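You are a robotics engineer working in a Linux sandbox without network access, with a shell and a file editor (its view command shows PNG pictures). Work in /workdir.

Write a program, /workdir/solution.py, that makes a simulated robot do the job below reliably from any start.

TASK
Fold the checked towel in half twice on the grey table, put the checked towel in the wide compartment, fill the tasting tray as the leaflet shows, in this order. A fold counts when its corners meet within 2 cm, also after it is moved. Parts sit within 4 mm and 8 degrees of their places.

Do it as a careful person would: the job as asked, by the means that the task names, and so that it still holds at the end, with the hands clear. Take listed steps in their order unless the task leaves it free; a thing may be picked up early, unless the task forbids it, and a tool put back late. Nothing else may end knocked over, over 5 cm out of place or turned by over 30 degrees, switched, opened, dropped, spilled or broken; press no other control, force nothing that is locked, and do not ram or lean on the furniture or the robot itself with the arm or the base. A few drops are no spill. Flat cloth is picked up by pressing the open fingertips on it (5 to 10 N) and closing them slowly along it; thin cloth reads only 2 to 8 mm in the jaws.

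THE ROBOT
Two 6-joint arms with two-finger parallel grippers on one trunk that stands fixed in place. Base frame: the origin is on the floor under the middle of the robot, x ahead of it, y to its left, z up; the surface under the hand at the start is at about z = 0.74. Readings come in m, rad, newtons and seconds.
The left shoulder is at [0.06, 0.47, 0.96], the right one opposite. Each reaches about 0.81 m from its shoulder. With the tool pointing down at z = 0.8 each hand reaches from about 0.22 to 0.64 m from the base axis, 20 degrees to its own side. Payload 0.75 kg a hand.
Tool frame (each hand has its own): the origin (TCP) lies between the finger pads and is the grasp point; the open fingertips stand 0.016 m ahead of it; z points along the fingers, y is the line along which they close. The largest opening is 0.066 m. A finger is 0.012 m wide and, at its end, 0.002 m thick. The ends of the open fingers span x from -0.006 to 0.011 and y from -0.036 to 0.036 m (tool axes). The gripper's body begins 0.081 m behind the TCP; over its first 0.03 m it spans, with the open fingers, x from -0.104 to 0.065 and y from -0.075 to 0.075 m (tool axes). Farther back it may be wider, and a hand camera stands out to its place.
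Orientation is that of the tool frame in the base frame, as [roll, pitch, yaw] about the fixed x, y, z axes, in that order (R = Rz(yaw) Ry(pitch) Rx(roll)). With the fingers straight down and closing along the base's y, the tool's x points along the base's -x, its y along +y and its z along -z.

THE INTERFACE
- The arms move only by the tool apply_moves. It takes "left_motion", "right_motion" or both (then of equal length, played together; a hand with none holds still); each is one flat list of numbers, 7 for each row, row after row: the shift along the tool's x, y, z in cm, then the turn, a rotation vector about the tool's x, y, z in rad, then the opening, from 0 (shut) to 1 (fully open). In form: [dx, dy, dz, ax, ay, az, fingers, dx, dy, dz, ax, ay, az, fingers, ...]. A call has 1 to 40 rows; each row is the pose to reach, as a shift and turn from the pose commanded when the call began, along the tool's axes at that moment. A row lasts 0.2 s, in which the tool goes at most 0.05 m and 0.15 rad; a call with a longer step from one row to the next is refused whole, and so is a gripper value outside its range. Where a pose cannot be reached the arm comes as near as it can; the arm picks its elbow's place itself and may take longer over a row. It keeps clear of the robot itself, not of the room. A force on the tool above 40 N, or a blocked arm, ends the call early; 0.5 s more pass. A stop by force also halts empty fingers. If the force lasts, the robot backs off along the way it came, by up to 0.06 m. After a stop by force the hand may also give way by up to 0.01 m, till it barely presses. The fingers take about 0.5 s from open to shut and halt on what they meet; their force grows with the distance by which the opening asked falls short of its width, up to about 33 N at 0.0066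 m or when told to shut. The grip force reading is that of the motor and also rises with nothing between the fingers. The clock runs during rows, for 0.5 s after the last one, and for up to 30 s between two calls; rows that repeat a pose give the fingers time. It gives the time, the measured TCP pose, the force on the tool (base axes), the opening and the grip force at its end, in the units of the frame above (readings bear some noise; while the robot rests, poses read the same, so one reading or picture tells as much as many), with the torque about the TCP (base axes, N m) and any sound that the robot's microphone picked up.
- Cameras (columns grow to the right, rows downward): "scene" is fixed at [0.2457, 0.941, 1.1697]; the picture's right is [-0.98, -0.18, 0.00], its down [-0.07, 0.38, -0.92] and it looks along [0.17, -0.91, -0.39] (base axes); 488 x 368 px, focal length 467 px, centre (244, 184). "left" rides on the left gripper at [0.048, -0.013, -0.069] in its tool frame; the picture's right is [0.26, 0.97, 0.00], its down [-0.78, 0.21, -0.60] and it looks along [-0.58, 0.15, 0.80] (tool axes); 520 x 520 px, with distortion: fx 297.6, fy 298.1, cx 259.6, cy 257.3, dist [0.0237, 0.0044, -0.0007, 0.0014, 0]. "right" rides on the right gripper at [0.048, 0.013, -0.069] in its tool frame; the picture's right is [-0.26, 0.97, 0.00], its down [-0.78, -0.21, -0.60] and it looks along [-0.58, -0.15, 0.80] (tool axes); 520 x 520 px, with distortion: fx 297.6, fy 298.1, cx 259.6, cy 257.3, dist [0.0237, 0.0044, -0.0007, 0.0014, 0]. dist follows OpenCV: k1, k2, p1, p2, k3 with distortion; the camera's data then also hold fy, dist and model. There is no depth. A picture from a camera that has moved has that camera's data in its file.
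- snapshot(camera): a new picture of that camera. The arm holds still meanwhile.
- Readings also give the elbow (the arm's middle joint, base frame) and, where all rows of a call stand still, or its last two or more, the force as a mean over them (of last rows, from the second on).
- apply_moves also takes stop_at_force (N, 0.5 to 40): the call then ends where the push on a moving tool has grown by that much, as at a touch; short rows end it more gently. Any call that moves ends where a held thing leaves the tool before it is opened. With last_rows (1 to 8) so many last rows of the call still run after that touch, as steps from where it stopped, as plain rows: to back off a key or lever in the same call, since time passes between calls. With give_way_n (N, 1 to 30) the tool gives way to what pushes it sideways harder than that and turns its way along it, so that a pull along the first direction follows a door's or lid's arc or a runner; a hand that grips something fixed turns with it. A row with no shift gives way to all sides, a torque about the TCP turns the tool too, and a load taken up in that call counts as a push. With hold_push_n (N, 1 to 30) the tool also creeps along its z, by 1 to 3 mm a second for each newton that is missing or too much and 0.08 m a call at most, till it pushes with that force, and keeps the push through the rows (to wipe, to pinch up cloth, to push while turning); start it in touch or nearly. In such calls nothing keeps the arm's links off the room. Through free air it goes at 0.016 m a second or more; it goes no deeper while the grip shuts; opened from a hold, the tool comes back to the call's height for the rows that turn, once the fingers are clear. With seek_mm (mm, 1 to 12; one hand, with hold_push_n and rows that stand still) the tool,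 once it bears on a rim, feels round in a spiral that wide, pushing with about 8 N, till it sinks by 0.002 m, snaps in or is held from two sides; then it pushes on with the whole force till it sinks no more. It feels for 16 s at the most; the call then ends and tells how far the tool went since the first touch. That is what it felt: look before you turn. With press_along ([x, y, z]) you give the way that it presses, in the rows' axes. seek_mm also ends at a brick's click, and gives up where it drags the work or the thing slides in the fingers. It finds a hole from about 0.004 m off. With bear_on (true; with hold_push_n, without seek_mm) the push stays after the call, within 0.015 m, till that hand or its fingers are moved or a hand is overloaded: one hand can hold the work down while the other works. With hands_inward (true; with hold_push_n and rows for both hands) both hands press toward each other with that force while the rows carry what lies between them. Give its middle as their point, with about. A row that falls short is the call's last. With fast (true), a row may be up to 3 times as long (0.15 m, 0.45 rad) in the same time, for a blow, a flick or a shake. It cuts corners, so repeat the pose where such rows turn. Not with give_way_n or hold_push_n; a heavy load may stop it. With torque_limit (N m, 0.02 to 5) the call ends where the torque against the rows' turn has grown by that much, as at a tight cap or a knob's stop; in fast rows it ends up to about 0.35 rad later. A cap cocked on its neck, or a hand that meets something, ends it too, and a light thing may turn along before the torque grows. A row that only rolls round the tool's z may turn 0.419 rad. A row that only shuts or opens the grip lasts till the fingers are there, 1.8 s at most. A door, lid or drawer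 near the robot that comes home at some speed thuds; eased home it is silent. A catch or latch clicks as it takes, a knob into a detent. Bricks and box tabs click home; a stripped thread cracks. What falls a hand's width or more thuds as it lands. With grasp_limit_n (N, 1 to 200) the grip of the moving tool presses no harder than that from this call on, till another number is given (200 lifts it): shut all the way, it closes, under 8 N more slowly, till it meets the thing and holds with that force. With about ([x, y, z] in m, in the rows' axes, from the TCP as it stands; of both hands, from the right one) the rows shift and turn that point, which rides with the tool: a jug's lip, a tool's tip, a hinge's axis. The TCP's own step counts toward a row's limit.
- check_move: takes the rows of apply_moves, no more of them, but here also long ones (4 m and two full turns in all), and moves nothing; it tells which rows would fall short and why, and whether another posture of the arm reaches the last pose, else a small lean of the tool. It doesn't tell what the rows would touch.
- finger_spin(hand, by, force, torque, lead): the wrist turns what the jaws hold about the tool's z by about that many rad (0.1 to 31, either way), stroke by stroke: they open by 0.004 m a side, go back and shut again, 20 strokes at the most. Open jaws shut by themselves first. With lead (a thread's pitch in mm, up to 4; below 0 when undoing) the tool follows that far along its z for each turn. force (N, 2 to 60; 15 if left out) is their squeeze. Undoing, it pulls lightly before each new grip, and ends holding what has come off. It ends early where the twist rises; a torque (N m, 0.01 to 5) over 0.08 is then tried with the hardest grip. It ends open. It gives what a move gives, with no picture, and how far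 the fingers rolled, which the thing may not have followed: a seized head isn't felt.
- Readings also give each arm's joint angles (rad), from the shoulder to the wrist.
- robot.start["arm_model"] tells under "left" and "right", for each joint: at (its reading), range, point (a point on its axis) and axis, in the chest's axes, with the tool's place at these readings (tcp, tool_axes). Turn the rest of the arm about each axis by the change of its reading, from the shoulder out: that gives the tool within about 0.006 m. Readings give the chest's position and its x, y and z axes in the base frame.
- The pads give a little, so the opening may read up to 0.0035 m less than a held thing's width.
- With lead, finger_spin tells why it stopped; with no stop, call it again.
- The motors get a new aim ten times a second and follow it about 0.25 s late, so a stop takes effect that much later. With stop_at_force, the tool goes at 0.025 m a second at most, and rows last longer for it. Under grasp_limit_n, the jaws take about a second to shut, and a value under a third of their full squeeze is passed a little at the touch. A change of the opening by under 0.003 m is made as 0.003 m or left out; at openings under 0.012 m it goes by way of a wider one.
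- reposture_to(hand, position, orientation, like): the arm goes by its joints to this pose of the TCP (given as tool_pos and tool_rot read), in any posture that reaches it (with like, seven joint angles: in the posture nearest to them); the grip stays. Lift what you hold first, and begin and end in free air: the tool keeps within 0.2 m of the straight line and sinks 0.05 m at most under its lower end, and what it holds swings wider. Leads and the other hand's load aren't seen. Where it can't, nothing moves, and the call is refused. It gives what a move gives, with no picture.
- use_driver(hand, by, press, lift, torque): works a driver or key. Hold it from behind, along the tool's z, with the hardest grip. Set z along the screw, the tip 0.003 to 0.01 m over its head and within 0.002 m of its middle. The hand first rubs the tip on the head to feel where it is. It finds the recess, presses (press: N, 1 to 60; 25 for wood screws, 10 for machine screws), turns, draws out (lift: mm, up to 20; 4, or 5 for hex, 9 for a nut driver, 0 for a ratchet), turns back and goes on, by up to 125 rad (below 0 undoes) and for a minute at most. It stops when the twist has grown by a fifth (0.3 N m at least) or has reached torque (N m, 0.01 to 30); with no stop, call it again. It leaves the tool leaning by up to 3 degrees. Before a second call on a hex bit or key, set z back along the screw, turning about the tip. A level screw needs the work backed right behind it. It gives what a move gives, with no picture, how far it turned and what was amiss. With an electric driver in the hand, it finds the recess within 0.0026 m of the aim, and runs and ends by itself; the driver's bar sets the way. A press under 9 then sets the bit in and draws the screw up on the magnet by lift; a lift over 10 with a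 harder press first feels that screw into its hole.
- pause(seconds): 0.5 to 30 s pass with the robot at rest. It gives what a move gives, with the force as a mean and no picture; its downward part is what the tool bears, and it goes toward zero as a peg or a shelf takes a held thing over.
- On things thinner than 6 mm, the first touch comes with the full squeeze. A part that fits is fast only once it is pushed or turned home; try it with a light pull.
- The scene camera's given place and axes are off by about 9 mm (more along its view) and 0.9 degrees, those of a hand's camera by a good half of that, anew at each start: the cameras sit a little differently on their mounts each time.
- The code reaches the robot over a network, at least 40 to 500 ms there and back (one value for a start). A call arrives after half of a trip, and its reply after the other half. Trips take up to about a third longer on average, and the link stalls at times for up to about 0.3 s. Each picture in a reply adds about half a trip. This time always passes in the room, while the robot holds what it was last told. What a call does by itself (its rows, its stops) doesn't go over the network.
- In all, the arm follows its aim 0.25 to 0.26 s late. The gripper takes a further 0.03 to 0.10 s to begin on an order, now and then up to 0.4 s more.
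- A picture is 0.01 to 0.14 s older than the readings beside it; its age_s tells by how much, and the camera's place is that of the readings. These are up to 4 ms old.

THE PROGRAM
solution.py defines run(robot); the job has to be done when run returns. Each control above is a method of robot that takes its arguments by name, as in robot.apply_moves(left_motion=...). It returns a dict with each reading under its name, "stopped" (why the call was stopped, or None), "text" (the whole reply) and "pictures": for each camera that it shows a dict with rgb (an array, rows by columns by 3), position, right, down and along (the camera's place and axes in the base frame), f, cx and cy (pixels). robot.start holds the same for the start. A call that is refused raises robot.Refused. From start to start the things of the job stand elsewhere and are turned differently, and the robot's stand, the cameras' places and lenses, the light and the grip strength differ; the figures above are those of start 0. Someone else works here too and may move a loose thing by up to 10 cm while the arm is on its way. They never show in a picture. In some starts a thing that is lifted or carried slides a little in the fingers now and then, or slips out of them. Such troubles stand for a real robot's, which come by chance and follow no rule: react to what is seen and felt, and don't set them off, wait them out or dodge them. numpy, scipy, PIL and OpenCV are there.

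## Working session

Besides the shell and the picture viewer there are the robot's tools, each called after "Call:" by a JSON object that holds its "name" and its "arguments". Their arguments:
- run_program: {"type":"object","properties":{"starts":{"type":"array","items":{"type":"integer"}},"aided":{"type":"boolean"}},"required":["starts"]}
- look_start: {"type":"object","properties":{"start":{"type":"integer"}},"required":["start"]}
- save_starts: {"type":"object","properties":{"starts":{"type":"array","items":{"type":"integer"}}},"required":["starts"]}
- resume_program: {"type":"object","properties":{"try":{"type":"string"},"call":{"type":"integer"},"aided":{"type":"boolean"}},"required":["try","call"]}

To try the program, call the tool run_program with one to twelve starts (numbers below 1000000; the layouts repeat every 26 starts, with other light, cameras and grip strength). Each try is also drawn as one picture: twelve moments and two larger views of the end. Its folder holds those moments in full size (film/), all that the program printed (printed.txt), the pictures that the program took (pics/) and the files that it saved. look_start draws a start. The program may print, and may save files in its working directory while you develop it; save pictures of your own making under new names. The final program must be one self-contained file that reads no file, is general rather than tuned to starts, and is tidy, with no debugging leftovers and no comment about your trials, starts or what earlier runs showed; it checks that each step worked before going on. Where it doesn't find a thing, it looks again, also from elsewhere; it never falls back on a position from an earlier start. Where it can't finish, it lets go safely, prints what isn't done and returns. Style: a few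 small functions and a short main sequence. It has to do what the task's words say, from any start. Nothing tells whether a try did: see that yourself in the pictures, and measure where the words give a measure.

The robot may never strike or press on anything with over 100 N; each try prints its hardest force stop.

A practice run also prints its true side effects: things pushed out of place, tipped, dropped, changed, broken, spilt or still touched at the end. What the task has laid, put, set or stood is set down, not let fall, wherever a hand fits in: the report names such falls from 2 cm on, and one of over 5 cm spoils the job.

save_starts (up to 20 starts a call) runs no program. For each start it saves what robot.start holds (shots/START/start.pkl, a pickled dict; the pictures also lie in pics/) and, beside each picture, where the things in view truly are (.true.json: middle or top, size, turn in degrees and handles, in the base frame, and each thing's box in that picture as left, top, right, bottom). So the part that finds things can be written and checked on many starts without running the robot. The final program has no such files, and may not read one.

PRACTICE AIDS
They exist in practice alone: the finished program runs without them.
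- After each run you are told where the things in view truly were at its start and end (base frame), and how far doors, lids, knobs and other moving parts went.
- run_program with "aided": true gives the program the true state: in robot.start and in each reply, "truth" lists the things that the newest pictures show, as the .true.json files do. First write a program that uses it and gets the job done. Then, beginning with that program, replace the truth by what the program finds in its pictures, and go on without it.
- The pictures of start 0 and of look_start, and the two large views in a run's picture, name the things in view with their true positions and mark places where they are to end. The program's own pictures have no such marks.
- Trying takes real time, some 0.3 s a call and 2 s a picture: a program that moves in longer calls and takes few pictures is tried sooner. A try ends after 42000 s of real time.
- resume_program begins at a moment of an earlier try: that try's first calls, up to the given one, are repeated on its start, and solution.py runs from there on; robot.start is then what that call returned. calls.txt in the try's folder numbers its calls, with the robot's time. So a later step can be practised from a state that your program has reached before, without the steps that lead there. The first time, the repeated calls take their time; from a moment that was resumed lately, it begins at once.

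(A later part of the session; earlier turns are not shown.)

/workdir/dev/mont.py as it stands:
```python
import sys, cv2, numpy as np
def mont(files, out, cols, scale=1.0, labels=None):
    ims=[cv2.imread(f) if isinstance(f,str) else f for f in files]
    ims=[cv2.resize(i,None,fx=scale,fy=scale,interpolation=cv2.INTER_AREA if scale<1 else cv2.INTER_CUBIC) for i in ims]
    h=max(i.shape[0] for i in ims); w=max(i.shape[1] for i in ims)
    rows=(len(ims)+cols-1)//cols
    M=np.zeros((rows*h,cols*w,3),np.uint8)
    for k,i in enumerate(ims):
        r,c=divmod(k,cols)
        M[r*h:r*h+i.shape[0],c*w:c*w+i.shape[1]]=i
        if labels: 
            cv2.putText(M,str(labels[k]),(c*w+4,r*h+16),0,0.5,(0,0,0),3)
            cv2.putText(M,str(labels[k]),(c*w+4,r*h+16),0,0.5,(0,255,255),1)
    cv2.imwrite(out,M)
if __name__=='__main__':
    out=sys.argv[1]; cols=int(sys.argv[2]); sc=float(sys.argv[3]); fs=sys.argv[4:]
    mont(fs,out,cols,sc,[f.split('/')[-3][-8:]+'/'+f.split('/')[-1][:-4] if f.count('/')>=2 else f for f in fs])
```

View /workdir/dev/m.png

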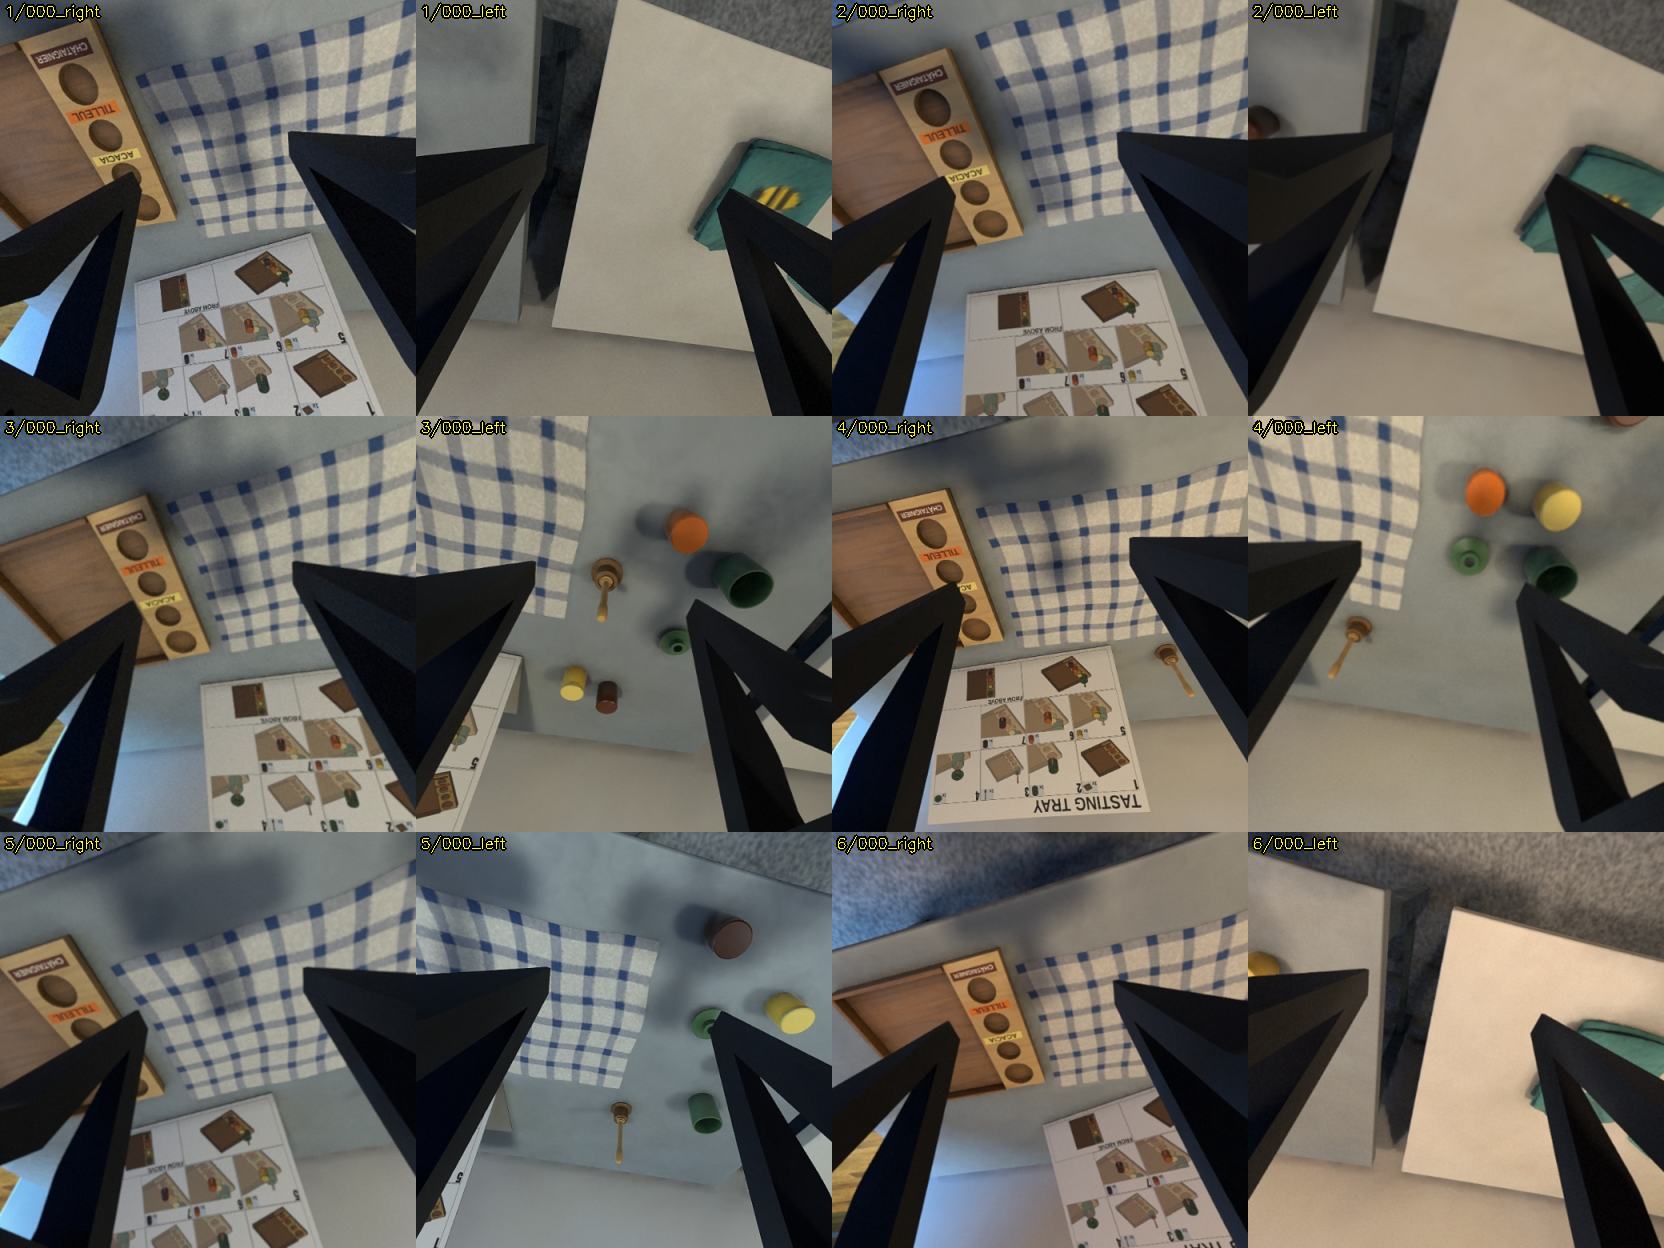

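```bash
cd /workdir; cat > dev/truth.py <<'E'
import json,pickle,numpy as np
def truth(s):
    T={}
    for c in ['scene','left','right']:
        for t in json.load(open(f'/workdir/shots/{s}/pics/000_{c}.true.json'))['things']: T[t['name']]=t
    return T
def start(s): return pickle.load(open(f'/workdir/shots/{s}/start.pkl','rb'))
E
cd dev; python3 - <<'E'
from truth import *
for s in range(40):
    T=truth(s)
    out=f"{s:2d} "
    out+=f"tab {T['grey table']['top'][:2]} " if 'grey table' in T else 'tab --- '
    if 'checked towel' in T:
        tw=T['checked towel']; c=np.array(tw['own_corners'])[:,:2]
        e=c[1]-c[0]; e2=c[2]-c[1]
        out+=f"tw {tw['centre'][:2]} a{np.degrees(np.arctan2(e[1],e[0])):.0f} "
    if 'tasting tray' in T: out+=f"tray {T['tasting tray']['centre'][:2]} {T['tasting tray']['yaw']:.0f} "
    for n in ['honey pot','honey dipper','pot lid','pale honey jar','amber honey jar','dark honey jar']:
        out+= f" {T[n]['centre'][0]:.2f},{T[n]['centre'][1]:.2f}" if n in T else ' ---'
    if 'tray leaflet' in T: out+=f" leaf {T['tray leaflet']['centre']} {T['tray leaflet']['yaw']}"
    print(out)
print(truth(7)['tray leaflet']); print(truth(1).keys())
E
```

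```text
 0 tab [0.585, -0.05] tw [0.386, 0.019] a0 tray [0.41, -0.355] -90  0.70,0.24 0.51,0.30 0.43,0.39 0.33,0.31 0.41,0.29 0.49,0.48
 1 tab [0.585, -0.05] tw [0.48, 0.02] a1 tray [0.41, -0.355] -90  0.61,0.45 0.64,0.27 0.45,0.30 0.33,0.37 0.76,0.31 0.28,0.28
 2 tab [0.585, -0.05] tw [0.42, 0.031] a-1 tray [0.41, -0.355] -90  0.36,0.30 0.67,0.23 0.31,0.45 0.48,0.31 0.67,0.34 0.46,0.49
 3 tab [0.635, -0.05] tw [0.488, 0.018] a1 tray [0.46, -0.355] -90  0.49,0.45 0.54,0.27 0.63,0.42 0.76,0.26 0.44,0.35 0.79,0.33
 4 tab [0.585, -0.05] tw [0.462, 0.022] a-2 tray [0.41, -0.355] -90  0.47,0.42 0.67,0.14 0.49,0.31 0.39,0.39 0.40,0.30 0.30,0.41
 5 tab [0.635, -0.1] tw [0.514, -0.023] a2 tray [0.46, -0.405] -90  0.65,0.36 0.72,0.20 0.46,0.29 0.40,0.38 0.54,0.37 0.33,0.24
 6 tab [0.685, -0.05] tw [0.556, 0.013] a0 tray [0.51, -0.355] -90  0.71,0.36 0.72,0.26 0.54,0.31 0.46,0.45 0.45,0.30 0.38,0.39
 7 tab [0.585, -0.05] tw [0.385, 0.02] a-2 tray [0.41, -0.355] -90  0.68,0.29 0.58,0.28 0.53,0.46 0.27,0.46 0.28,0.35 0.52,0.37 leaf [0.746, -0.07, 0.873] -106.0
 8 tab [0.585, -0.05] tw [0.38, 0.028] a0 tray [0.41, -0.355] -90  0.63,0.37 0.67,0.26 0.39,0.38 0.50,0.32 0.29,0.34 0.30,0.42
 9 tab [0.635, -0.05] tw [0.492, 0.026] a2 tray [0.46, -0.355] -90  0.46,0.30 0.74,0.24 0.56,0.35 0.63,0.43 0.38,0.46 0.33,0.38
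10 tab [0.585, -0.05] tw [0.452, 0.021] a-3 tray [0.41, -0.355] -90  0.52,0.41 0.71,0.22 0.41,0.34 0.43,0.42 0.30,0.29 0.35,0.46
11 tab [0.585, -0.05] tw [0.427, 0.018] a-1 tray [0.41, -0.355] -90  0.71,0.27 0.59,0.31 0.45,0.29 0.38,0.46 0.36,0.35 0.26,0.42 leaf [0.73, -0.164, 0.873] -95.0
12 tab [0.585, -0.05] tw [0.43, 0.017] a-2 tray [0.41, -0.355] -90  0.70,0.29 0.66,0.17 0.47,0.36 0.35,0.44 0.56,0.40 0.34,0.32
13 tab [0.635, -0.05] tw [0.456, 0.018] a-0  0.67,0.39 0.64,0.29 0.33,0.29 0.53,0.34 0.33,0.47 0.37,0.39
14 tab [0.635, -0.05] tw [0.47, 0.031] a-1 tray [0.46, -0.355] -90  0.54,0.41 0.67,0.27 0.51,0.29 0.42,0.38 0.40,0.29 0.74,0.39 leaf [0.744, -0.178, 0.873] -88.0
15 tab [0.585, -0.05] tw [0.42, 0.031] a-1 tray [0.41, -0.355] -90  0.50,0.29 0.70,0.15 0.33,0.33 0.68,0.38 0.40,0.47 0.29,0.43
16 tab [0.585, -0.05] tw [0.42, 0.031] a-1 tray [0.41, -0.355] -90  0.34,0.29 0.67,0.17 0.47,0.32 0.68,0.46 0.39,0.49 0.32,0.40
17 tab [0.635, -0.1] tw [0.484, -0.037] a-0 tray [0.46, -0.405] -90  0.52,0.41 0.68,0.18 0.53,0.27 0.41,0.31 0.33,0.27 0.69,0.26
18 tab [0.585, -0.05] tw [0.445, 0.019] a-2 tray [0.41, -0.355] -90  0.30,0.36 0.61,0.30 0.59,0.46 0.42,0.28 0.50,0.29 0.45,0.38 leaf [0.739, -0.115, 0.873] -84.0
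19 tab [0.685, -0.05] tw [0.503, 0.022] a-2  0.37,0.44 0.71,0.19 0.70,0.39 0.47,0.43 0.38,0.27 0.47,0.29
20 tab [0.585, -0.05] tw [0.447, 0.02] a3 tray [0.41, -0.355] -90  0.73,0.39 0.57,0.29 0.53,0.44 0.35,0.40 0.53,0.36 0.40,0.28
21 tab [0.635, -0.05] tw [0.488, 0.016] a0 tray [0.46, -0.355] -90  0.50,0.33 0.67,0.15 0.51,0.44 0.31,0.41 0.39,0.30 0.41,0.48
22 tab [0.585, -0.05] tw [0.449, 0.027] a-0 tray [0.41, -0.355] -90  0.57,0.44 0.55,0.28 0.34,0.50 0.45,0.30 0.28,0.29 0.46,0.44 leaf [0.743, -0.077, 0.873] -85.0
23 tab [0.585, -0.05] tw [0.453, 0.015] a-1 tray [0.41, -0.355] -90  0.40,0.31 0.64,0.31 0.52,0.39 0.68,0.17 0.51,0.28 0.28,0.30
24 tab [0.585, -0.05] tw [0.396, 0.024] a-0 tray [0.41, -0.355] -90  0.68,0.36 0.70,0.20 0.31,0.46 0.30,0.35 0.39,0.30 0.51,0.39
25 tab [0.685, -0.05] tw [0.487, 0.017] a-2 tray [0.51, -0.355] -90  0.55,0.47 0.70,0.31 0.41,0.49 0.40,0.32 0.72,0.42 0.60,0.32
26 tab [0.585, -0.05] tw [0.386, 0.019] a0 tray [0.41, -0.355] -90  0.70,0.24 0.51,0.30 0.43,0.39 0.33,0.31 0.41,0.29 0.49,0.48
27 tab [0.585, -0.05] tw [0.48, 0.02] a1 tray [0.41, -0.355] -90  0.61,0.45 0.64,0.27 0.45,0.30 0.33,0.37 0.76,0.31 0.28,0.28
28 tab [0.585, -0.05] tw [0.42, 0.031] a-1 tray [0.41, -0.355] -90  0.36,0.30 0.67,0.23 0.31,0.45 0.48,0.31 0.67,0.34 0.46,0.49
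29 tab [0.635, -0.05] tw [0.488, 0.018] a1 tray [0.46, -0.355] -90  0.49,0.45 0.54,0.27 0.63,0.42 0.76,0.26 0.44,0.35 0.79,0.33
30 tab [0.585, -0.05] tw [0.462, 0.022] a-2 tray [0.41, -0.355] -90  0.47,0.42 0.67,0.14 0.49,0.31 0.39,0.39 0.40,0.30 0.30,0.41 leaf [0.728, -0.188, 0.873] -89.0
31 tab [0.635, -0.1] tw [0.514, -0.023] a2 tray [0.46, -0.405] -90  0.65,0.36 0.72,0.20 0.46,0.29 0.40,0.38 0.54,0.37 0.33,0.24
32 tab [0.685, -0.05] tw [0.556, 0.013] a0 tray [0.51, -0.355] -90  0.71,0.36 0.72,0.26 0.54,0.31 0.46,0.45 0.45,0.30 0.38,0.39
33 tab [0.585, -0.05] tw [0.385, 0.02] a-2 tray [0.41, -0.355] -90  0.68,0.29 0.58,0.28 0.53,0.46 0.27,0.46 0.28,0.35 0.52,0.37
34 tab [0.585, -0.05] tw [0.38, 0.028] a0 tray [0.41, -0.355] -90  0.63,0.37 0.67,0.26 0.39,0.38 0.50,0.32 0.29,0.34 0.30,0.42
35 tab [0.635, -0.05] tw [0.492, 0.026] a2 tray [0.46, -0.355] -90  0.46,0.30 0.74,0.24 0.56,0.35 0.63,0.43 0.38,0.46 0.33,0.38
36 tab [0.585, -0.05] tw [0.452, 0.021] a-3 tray [0.41, -0.355] -90  0.52,0.41 0.71,0.22 0.41,0.34 0.43,0.42 0.30,0.29 0.35,0.46
37 tab [0.585, -0.05] tw [0.427, 0.018] a-1 tray [0.41, -0.355] -90  0.71,0.27 0.59,0.31 0.45,0.29 0.38,0.46 0.36,0.35 0.26,0.42
38 tab [0.585, -0.05] tw [0.43, 0.017] a-2 tray [0.41, -0.355] -90  0.70,0.29 0.66,0.17 0.47,0.36 0.35,0.44 0.56,0.40 0.34,0.32
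39 tab [0.635, -0.05] tw [0.456, 0.018] a-0 tray [0.46, -0.355] -90  0.67,0.39 0.64,0.29 0.33,0.29 0.53,0.34 0.33,0.47 0.37,0.39
{'name': 'tray leaflet', 'centre': [0.746, -0.07, 0.873], 'size': [0.42, 0.193, 0.265], 'yaw': -106.0, 'tilt': 0, 'foot_top_z': [0.74, 1.005], 'box': [200, 318, 533, 530]}
dict_keys(['checked towel', 'grey table', 'wide compartment', 'honey pot', 'honey dipper', 'pot lid', 'pale honey jar', 'amber honey jar', 'dark honey jar', 'tasting tray', 'folded teal t-shirt'])
```

```bash
cd /workdir
cat > solution.py <<'E'
import numpy as np, time
from scipy.spatial.transform import Rotation as Rot
DOWN = np.diag([-1.,1,-1])
def run(robot):
    st = robot.start
    cmd = {h:[np.array(st[h+'_tool_pos']), DOWN.copy()] for h in ('left','right')}
    def go(h,p,R,g=1.0,**kw):
        p0,R0 = cmd[h]
        d = R0.T@(np.array(p)-p0); w = Rot.from_matrix(R0.T@R).as_rotvec()
        n = int(max(np.linalg.norm(d)/0.04, np.linalg.norm(w)/0.12))+1
        rows=[]
        for k in range(1,n+1): rows += list(d*100*k/n)+list(w*k/n)+[g]
        rows += rows[-7:]
        t=time.time()
        r = robot.apply_moves(**{h+'_motion':[float(x) for x in rows]},**kw)
        cmd[h]=[np.array(p),R]
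        print('CMD',h,p,Rot.from_matrix(R).as_euler('xyz').round(3),'pics',list(r['pictures']), round(time.time()-t,2))
        print(r['text'])
        return r
    def ori(tilt,az=0,spin=0):
        return Rot.from_euler('ZY',[az,-tilt],degrees=True).as_matrix()@DOWN@Rot.from_euler('z',spin,degrees=True).as_matrix()
    print(robot.check_move(right_motion=[-10,0,0,0,0,0,1,-60,0,0,0,0,0,1]))
    go('right',[0.52,-0.13,0.98],ori(50)); r=robot.snapshot(camera='right'); print(r['text'])
    go('right',[0.60,-0.10,0.97],ori(70)); r=robot.snapshot(camera='right')
    go('right',[0.60,-0.20,0.97],ori(70)); r=robot.snapshot(camera='right')
    go('right',[0.60,-0.10,0.90],ori(70)); r=robot.snapshot(camera='right')
    go('right',[0.45,-0.28,0.90],ori(0)); r=robot.snapshot(camera='right')
    go('right',[0.45,-0.33,0.98],ori(-20)); r=robot.snapshot(camera='right')
    go('right',[0.45,-0.33,0.98],ori(-20),0); r=robot.snapshot(camera='right')
    go('left',[0.46,0.36,0.90],ori(0)); r=robot.snapshot(camera='left')
    go('left',[0.42,0.385,0.80],ori(0)); r=robot.snapshot(camera='left')
    go('left',[0.42,0.385,0.92],ori(0))
    go('left',[0.70,0.25,0.90],ori(20)); r=robot.snapshot(camera='left')
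    go('left',[0.70,0.25,0.90],ori(20),0); r=robot.snapshot(camera='left')
    r=robot.snapshot(camera='scene')
    print(r.keys(), r.get('truth'))
E
```

```text
(no output)
```

Call:
{"name": "run_program", "arguments": {"starts": [0], "aided": true}}

```text
start 0: the program ran to its end; ended at 24 s after 25 calls; force stops 0; side effects: none; picture: runs/003_start0/film.png
truly, at the start (base frame, m): checked towel middle [0.386, 0.019, 0.741], its own corners [[0.231, -0.188, 0.741], [0.532, -0.186, 0.741], [0.535, 0.216, 0.741], [0.233, 0.214, 0.742]], 100% lying open; grey table top [0.585, -0.05, 0.74], turned -90.0 degrees; wide compartment top [0.41, -0.396, 0.748], turned -90.0 degrees; honey pot middle [0.7, 0.238, 0.77], turned 88.0 degrees; honey dipper middle [0.509, 0.302, 0.803], turned -83.0 degrees; pot lid middle [0.434, 0.385, 0.753], turned 16.0 degrees; pale honey jar middle [0.325, 0.314, 0.765], turned 99.0 degrees; amber honey jar middle [0.415, 0.292, 0.765], turned 18.0 degrees; dark honey jar middle [0.494, 0.485, 0.765], turned 90.0 degrees; tasting tray middle [0.41, -0.355, 0.755], turned -90.0 degrees; dipper stand middle [0.509, 0.302, 0.755], turned -83.0 degrees
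truly, at the end (base frame, m): checked towel middle [0.386, 0.019, 0.741], its own corners [[0.231, -0.188, 0.741], [0.532, -0.186, 0.741], [0.535, 0.216, 0.741], [0.233, 0.214, 0.742]], 100% lying open; grey table top [0.585, -0.05, 0.74], turned -90.0 degrees; wide compartment top [0.41, -0.396, 0.748], turned -90.0 degrees; honey pot middle [0.7, 0.238, 0.77], turned 88.0 degrees; honey dipper middle [0.509, 0.302, 0.803], turned -83.0 degrees; pot lid middle [0.434, 0.385, 0.753], turned 16.0 degrees; pale honey jar middle [0.325, 0.314, 0.765], turned 99.0 degrees; amber honey jar middle [0.415, 0.292, 0.765], turned 18.0 degrees; dark honey jar middle [0.494, 0.485, 0.765], turned 90.0 degrees; dipper stand middle [0.509, 0.302, 0.755], turned -83.0 degrees; tasting tray middle [0.41, -0.355, 0.755], turned -90.0 degrees; tray leaflet middle [0.773, -0.062, 0.873], turned -103.0 degrees
width: 0.0
left_gripper_force: 25.6
left_joint angles: [0.363, 1.148, 0.0, 0.265, -0.11, 1.468, 0.356]
left_elbow: [0.339, 0.3639, 1.0279]
right_tool_pos: [0.4497, -0.3308, 0.9812]
right_tool_rot: [-3.14, -0.36, -3.135]
right_contact_force: [-3.8, -0.8, -0.4]
right_mean force: [-4.04, -1.21, -0.51]
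right_moment: [0.06, -0.04, -0.01]
right_grip_width: 0.0
right_gripper_force: 25.8
right_joint angles: [0.297, 0.445, 0.0, 1.248, 0.101, 1.794, 0.293]
right_elbow: [0.2349, -0.417, 1.2049]
left joints allow a turn about the tool's z of: [3.316, -2.618]
chest position: [0.0001, -0.0001, 0.9601]
chest axes: [[1.0, 0.0, 0.0], [0.0, 1.0, 0.0], [0.0, 0.0, 1.0]]
dict_keys(['stopped', 'text', 'taken', 'truth', 'pictures']) [{'name': 'checked towel', 'centre': [0.386, 0.019, 0.741], 'corners': [[0.231, -0.188, 0.741], [0.532, -0.186, 0.741], [0.535, 0.216, 0.741], [0.233, 0.214, 0.742]], 'top_z': 0.742, 'own_corners': [[0.231, -0.188, 0.741], [0.532, -0.186, 0.741], [0.535, 0.216, 0.741], [0.233, 0.214, 0.742]], 'lies_open': 1.0}, {'name': 'grey table', 'top': [0.585, -0.05, 0.74], 'size': [1.34, 0.73], 'yaw': -90.0}, {'name': 'wide compartment', 'top': [0.41, -0.396, 0.748], 'size': [0.194, 0.27], 'yaw': -90.0}, {'name': 'honey pot', 'centre': [0.7, 0.238, 0.77], 'size': [0.058, 0.058, 0.06], 'yaw': 88.0, 'tilt': 0, 'foot_top_z': [0.74, 0.8]}, {'name': 'honey dipper', 'centre': [0.509, 0.302, 0.803], 'size': [0.021, 0.021, 0.115], 'yaw': -83.0, 'tilt': 0, 'foot_top_z': [0.746, 0.861]}, {'name': 'pot lid', 'centre': [0.434, 0.385, 0.753], 'size': [0.058, 0.058, 0.026], 'yaw': 16.0, 'tilt': 0, 'foot_top_z': [0.74, 0.766]}, {'name': 'pale honey jar', 'centre': [0.325, 0.314, 0.765], 'size': [0.044, 0.044, 0.051], 'yaw': 99.0, 'tilt': 0, 'foot_top_z': [0.74, 0.791]}, {'name': 'amber honey jar', 'centre': [0.415, 0.292, 0.765], 'size': [0.044, 0.044, 0.051], 'yaw': 18.0, 'tilt': 0, 'foot_top_z': [0.74, 0.791]}, {'name': 'dark honey jar', 'centre': [0.494, 0.485, 0.765], 'size': [0.044, 0.044, 0.051], 'yaw': 90.0, 'tilt': 0, 'foot_top_z': [0.74, 0.791]}, {'name': 'dipper stand', 'centre':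 [0.509, 0.302, 0.755], 'size': [0.048, 0.048, 0.03], 'yaw': -83.0, 'tilt': 0, 'foot_top_z': [0.74, 0.77]}, {'name': 'tasting tray', 'centre': [0.41, -0.355, 0.755], 'size': [0.296, 0.29, 0.03], 'yaw': -90.0, 'tilt': 0, 'foot_top_z': [0.74, 0.77]}, {'name': 'tray leaflet', 'centre': [0.773, -0.062, 0.873], 'size': [0.42, 0.193, 0.265], 'yaw': -103.0, 'tilt': 0, 'foot_top_z': [0.74, 1.005]}]
```

```bash
cd /workdir; ls runs/003_start0 runs/003_start0/*/; head -75 runs/003_start0/printed.txt | cut -c1-400; grep -A3 -E "^CMD" runs/003_start0/printed.txt | grep -v time | head -0; grep -E "^CMD|tool_pos|tool_rot" runs/003_start0/printed.txt; cat runs/003_start0/calls.txt | cut -c1-200 | head -8
```

```text
runs/003_start0:
calls.txt
film
film.png
pics
printed.txt
solution.py

runs/003_start0/film/:
00_0s.png
01_6s.png
02_6s.png
03_11s.png
04_11s.png
05_16s.png
06_16s.png
07_22s.png
08_22s.png
09_24s.png
10_24s.png
11_24s.png

runs/003_start0/pics/:
000_left.json
000_left.png
000_right.json
000_right.png
000_scene.json
000_scene.png
003_right.json
003_right.png
005_right.json
005_right.png
008_right.json
008_right.png
010_right.json
010_right.png
012_right.json
012_right.png
015_right.json
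015_right.png
017_right.json
017_right.png
020_left.json
020_left.png
022_left.json
022_left.png
026_left.json
026_left.png
028_left.json
028_left.png
029_scene.json
029_scene.png
{'stopped': None, 'text': 'right hand would fall short: row 2 (row 2: the arm is stretched; short by 0.433 m and 0.0 rad; no clear posture reaches the last pose from here)', 'right hand would fall short': 'row 2 (row 2: the arm is stretched; short by 0.433 m and 0.0 rad; no clear posture reaches the last pose from here)', 'truth': [{'name': 'checked towel', 'centre': [0.386, 0.019, 0.741], 'corner
CMD right [0.52, -0.13, 0.98] [3.142 0.873 3.142] pics [] 8.77
time: 2.5
left_tool_pos: [0.3531, 0.2223, 1.0671]
left_tool_rot: [3.134, -0.014, 3.138]
left_contact_force: [1.6, -1.2, 1.8]
left_moment: [0.17, 0.1, 0.01]
left_grip_width: 0.066
left_gripper_force: 0.0
left_joint angles: [0.7, 0.093, 0.0, 1.433, 0.003, 1.632, 0.696]
left_elbow: [0.127, 0.414, 1.2531]
right_tool_pos: [0.5182, -0.1315, 0.9804]
right_tool_rot: [-3.135, 0.856, -3.135]
right_contact_force: [-1.5, -1.0, 1.5]
right_moment: [-0.07, 0.1, -0.15]
right_grip_width: 0.066
right_gripper_force: 0.0
right_joint angles: [0.834, 0.412, 0.0, 1.497, -0.892, 0.805, 1.333]
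right_elbow: [0.1771, -0.3409, 1.2111]
right joints allow a turn about the tool's z of: [1.571, -4.363]
chest position: [0.0001, -0.0001, 0.9601]
chest axes: [[1.0, 0.0, 0.0], [0.0, 1.0, 0.0], [0.0, 0.0, 1.0]]
taken
CMD right [0.6, -0.1, 0.97] [3.142 1.222 3.142] pics [] 5.46
time: 4.1
left_tool_pos: [0.3531, 0.2223, 1.067]
left_tool_rot: [3.134, -0.014, 3.14]
left_contact_force: [0.7, -1.7, 1.7]
left_moment: [0.15, 0.04, 0.02]
left_grip_width: 0.066
left_gripper_force: 0.1
left_joint angles: [0.7, 0.093, 0.0, 1.433, 0.003, 1.632, 0.696]
left_elbow: [0.127, 0.414, 1.2531]
right_tool_pos: [0.5969, -0.1011, 0.9651]
right_tool_rot: [-3.119, 1.203, -3.116]
right_contact_force: [-7.8, -6.7, 1.4]
right_moment: [-0.06, 0.03, -0.21]
right_grip_width: 0.066
right_gripper_force: 0.0
right_joint angles: [0.81, 0.674, 0.0, 1.307, -1.461, 0.747, 1.775]
right_elbow: [0.221, -0.3009, 1.1569]
right joints allow a turn about the tool's z of: [1.222, -4.712]
chest position: [0.0001, -0.0001, 0.9601]
chest axes: [[1.0, 0.0, 0.0], [0.0, 1.0, 0.0], [0.0, 0.0, 1.0]]
CMD right [0.6, -0.2, 0.97] [3.142 1.222 3.142] pics [] 4.45
time: 5.7
left_tool_pos: [0.3531, 0.2223, 1.067]
left_tool_rot: [3.134, -0.014, 3.14]
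left_contact_force: [0.5, -1.0, 0.0]
left_moment: [0.16, 0.06, 0.0]
left_grip_width: 0.066
left_gripper_force: 0.0
left_joint angles: [0.7, 0.093, 0.0, 1.433, 0.003, 1.632, 0.696]
left_elbow: [0.127, 0.414, 1.2531]
right_tool_pos: [0.6014, -0.1998, 0.9558]
right_tool_rot: [-3.098, 1.192, -3.1]
right_contact_force: [8.7, 6.5, -3.6]
right_moment: [-0.01, -0.03, -0.22]
right_grip_width: 0.066
right_gripper_force: 0.2
right_joint angles: [0.651, 0.501, 0.0, 1.651, -1.737, 0.611, 2.032]
right_elbow: [0.2161, -0.351, 1.194]
right joints allow a turn about the tool's z of: [1.047, -5.061]
chest position: [0.0001, -0.0001, 0.9601]
chest axes: [[1.0, 0.0, 0.0], [0.0, 1.0, 0.0], [0.0, 0.0, 1.0]]
CMD right [0.6, -0.1, 0.9] [3.142 1.222 3.142] pics [] 6.55
time: 7.4
left_tool_pos: [0.3531, 0.2224, 1.0669]
left_tool_rot: [3.134, -0.014, 3.14]
left_contact_force: [1.3, -0.2, 1.0]
left_moment: [0.1, 0.08, -0.02]
left_grip_width: 0.066
left_gripper_force: 0.0
left_joint angles: [0.7, 0.093, 0.0, 1.433, 0.003, 1.63, 0.696]
left_elbow: [0.127, 0.414, 1.2531]
CMD right [0.52, -0.13, 0.98] [3.142 0.873 3.142] pics [] 8.77
left_tool_pos: [0.3531, 0.2223, 1.0671]
left_tool_rot: [3.134, -0.014, 3.138]
right_tool_pos: [0.5182, -0.1315, 0.9804]
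right_tool_rot: [-3.135, 0.856, -3.135]
CMD right [0.6, -0.1, 0.97] [3.142 1.222 3.142] pics [] 5.46
left_tool_pos: [0.3531, 0.2223, 1.067]
left_tool_rot: [3.134, -0.014, 3.14]
right_tool_pos: [0.5969, -0.1011, 0.9651]
right_tool_rot: [-3.119, 1.203, -3.116]
CMD right [0.6, -0.2, 0.97] [3.142 1.222 3.142] pics [] 4.45
left_tool_pos: [0.3531, 0.2223, 1.067]
left_tool_rot: [3.134, -0.014, 3.14]
right_tool_pos: [0.6014, -0.1998, 0.9558]
right_tool_rot: [-3.098, 1.192, -3.1]
CMD right [0.6, -0.1, 0.9] [3.142 1.222 3.142] pics [] 6.55
left_tool_pos: [0.3531, 0.2224, 1.0669]
left_tool_rot: [3.134, -0.014, 3.14]
right_tool_pos: [0.5973, -0.1, 0.8958]
right_tool_rot: [-3.123, 1.204, -3.114]
CMD right [0.45, -0.28, 0.9] [3.142 0.    3.142] pics [] 10.93
left_tool_pos: [0.3531, 0.2224, 1.0669]
left_tool_rot: [3.134, -0.014, 3.14]
right_tool_pos: [0.4489, -0.2788, 0.8921]
right_tool_rot: [-3.128, -0.023, -3.138]
CMD right [0.45, -0.33, 0.98] [ 3.142 -0.349  3.142] pics [] 6.2
left_tool_pos: [0.3531, 0.2224, 1.0668]
left_tool_rot: [3.134, -0.014, 3.14]
right_tool_pos: [0.4487, -0.3307, 0.9814]
right_tool_rot: [-3.14, -0.361, -3.135]
CMD right [0.45, -0.33, 0.98] [ 3.142 -0.349  3.142] pics [] 5.38
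left_tool_pos: [0.3531, 0.2224, 1.0668]
left_tool_rot: [3.134, -0.014, 3.14]
right_tool_pos: [0.4491, -0.3305, 0.9814]
right_tool_rot: [-3.14, -0.361, -3.135]
CMD left [0.46, 0.36, 0.9] [3.142 0.    3.142] pics [] 6.75
left_tool_pos: [0.4587, 0.3584, 0.9059]
left_tool_rot: [-3.14, -0.007, 3.14]
right_tool_pos: [0.4492, -0.3304, 0.9814]
right_tool_rot: [-3.14, -0.36, -3.135]
CMD left [0.42, 0.385, 0.8] [3.142 0.    3.142] pics [] 3.27
left_tool_pos: [0.4208, 0.3826, 0.8046]
left_tool_rot: [-3.138, -0.005, 3.138]
right_tool_pos: [0.4493, -0.3308, 0.9812]
right_tool_rot: [-3.14, -0.36, -3.135]
CMD left [0.42, 0.385, 0.92] [3.142 0.    3.142] pics [] 3.06
left_tool_pos: [0.415, 0.3862, 0.9131]
left_tool_rot: [-3.142, -0.037, 3.14]
right_tool_pos: [0.4494, -0.3308, 0.9812]
right_tool_rot: [-3.14, -0.36, -3.135]
CMD left [0.7, 0.25, 0.9] [3.142 0.349 3.142] pics [] 4.67
left_tool_pos: [0.6708, 0.262, 0.8888]
left_tool_rot: [3.127, 0.284, 3.136]
right_tool_pos: [0.4496, -0.3308, 0.9812]
right_tool_rot: [-3.14, -0.36, -3.135]
CMD left [0.7, 0.25, 0.9] [3.142 0.349 3.142] pics [] 5.07
left_tool_pos: [0.6715, 0.2615, 0.8834]
left_tool_rot: [3.129, 0.283, 3.138]
right_tool_pos: [0.4497, -0.3308, 0.9812]
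right_tool_rot: [-3.14, -0.36, -3.135]
1 0.1 s check_move
2 2.5 s apply_moves
3 2.6 s snapshot
4 4.1 s apply_moves
5 4.2 s snapshot
6 5.7 s apply_moves
7 5.8 s snapshot
8 7.4 s apply_moves
```

```bash
cd /workdir; python3 dev/mont.py dev/m.png 4 0.9 $(ls runs/003_start0/pics/*.png | grep -v 000_)
```

```text
(no output)
```

View /workdir/dev/m.png

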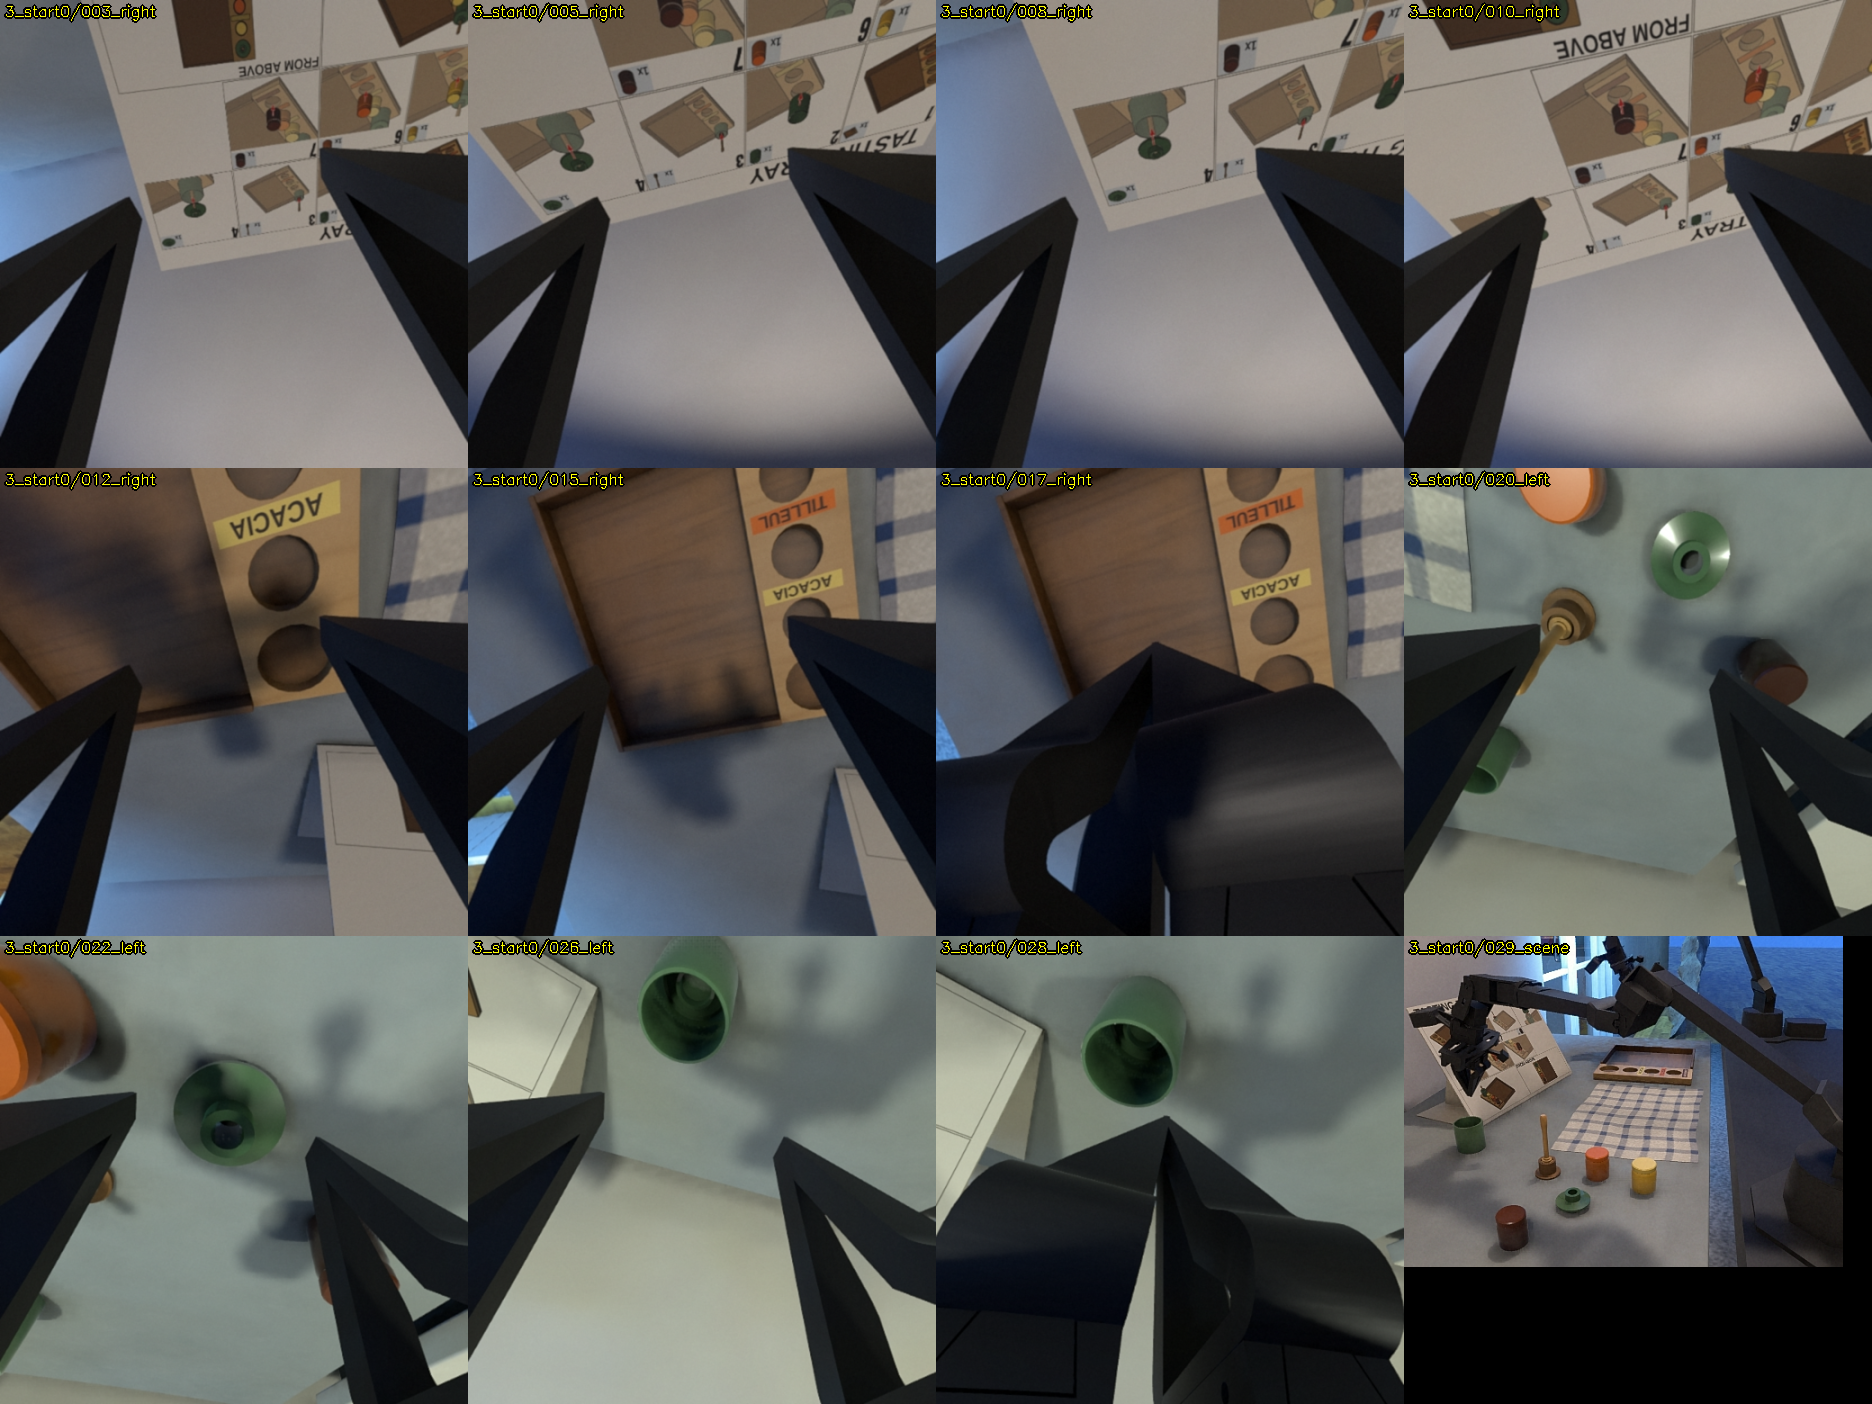

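```bash
cd /workdir; python3 - <<'E'
import cv2,numpy as np
P='runs/003_start0/pics/'
def c(f,box,s):
    im=cv2.imread(f)[box[1]:box[3],box[0]:box[2]]
    im=cv2.resize(im[::-1,::-1],None,fx=s,fy=s,interpolation=cv2.INTER_CUBIC)
    return np.clip(im*1.5,0,255).astype(np.uint8)
a=c(P+'003_right.png',(100,0,520,300),2.2); b=c(P+'005_right.png',(0,0,520,260),1.8);d=c(P+'010_right.png',(0,0,520,260),1.8)
e=c('shots/4/pics/000_right.png',(110,280,410,520),3)
import sys; sys.path.insert(0,'dev')
from mont import mont
mont([a,e,b,d],'dev/m.png',2)
E
```

```text
(no output)
```

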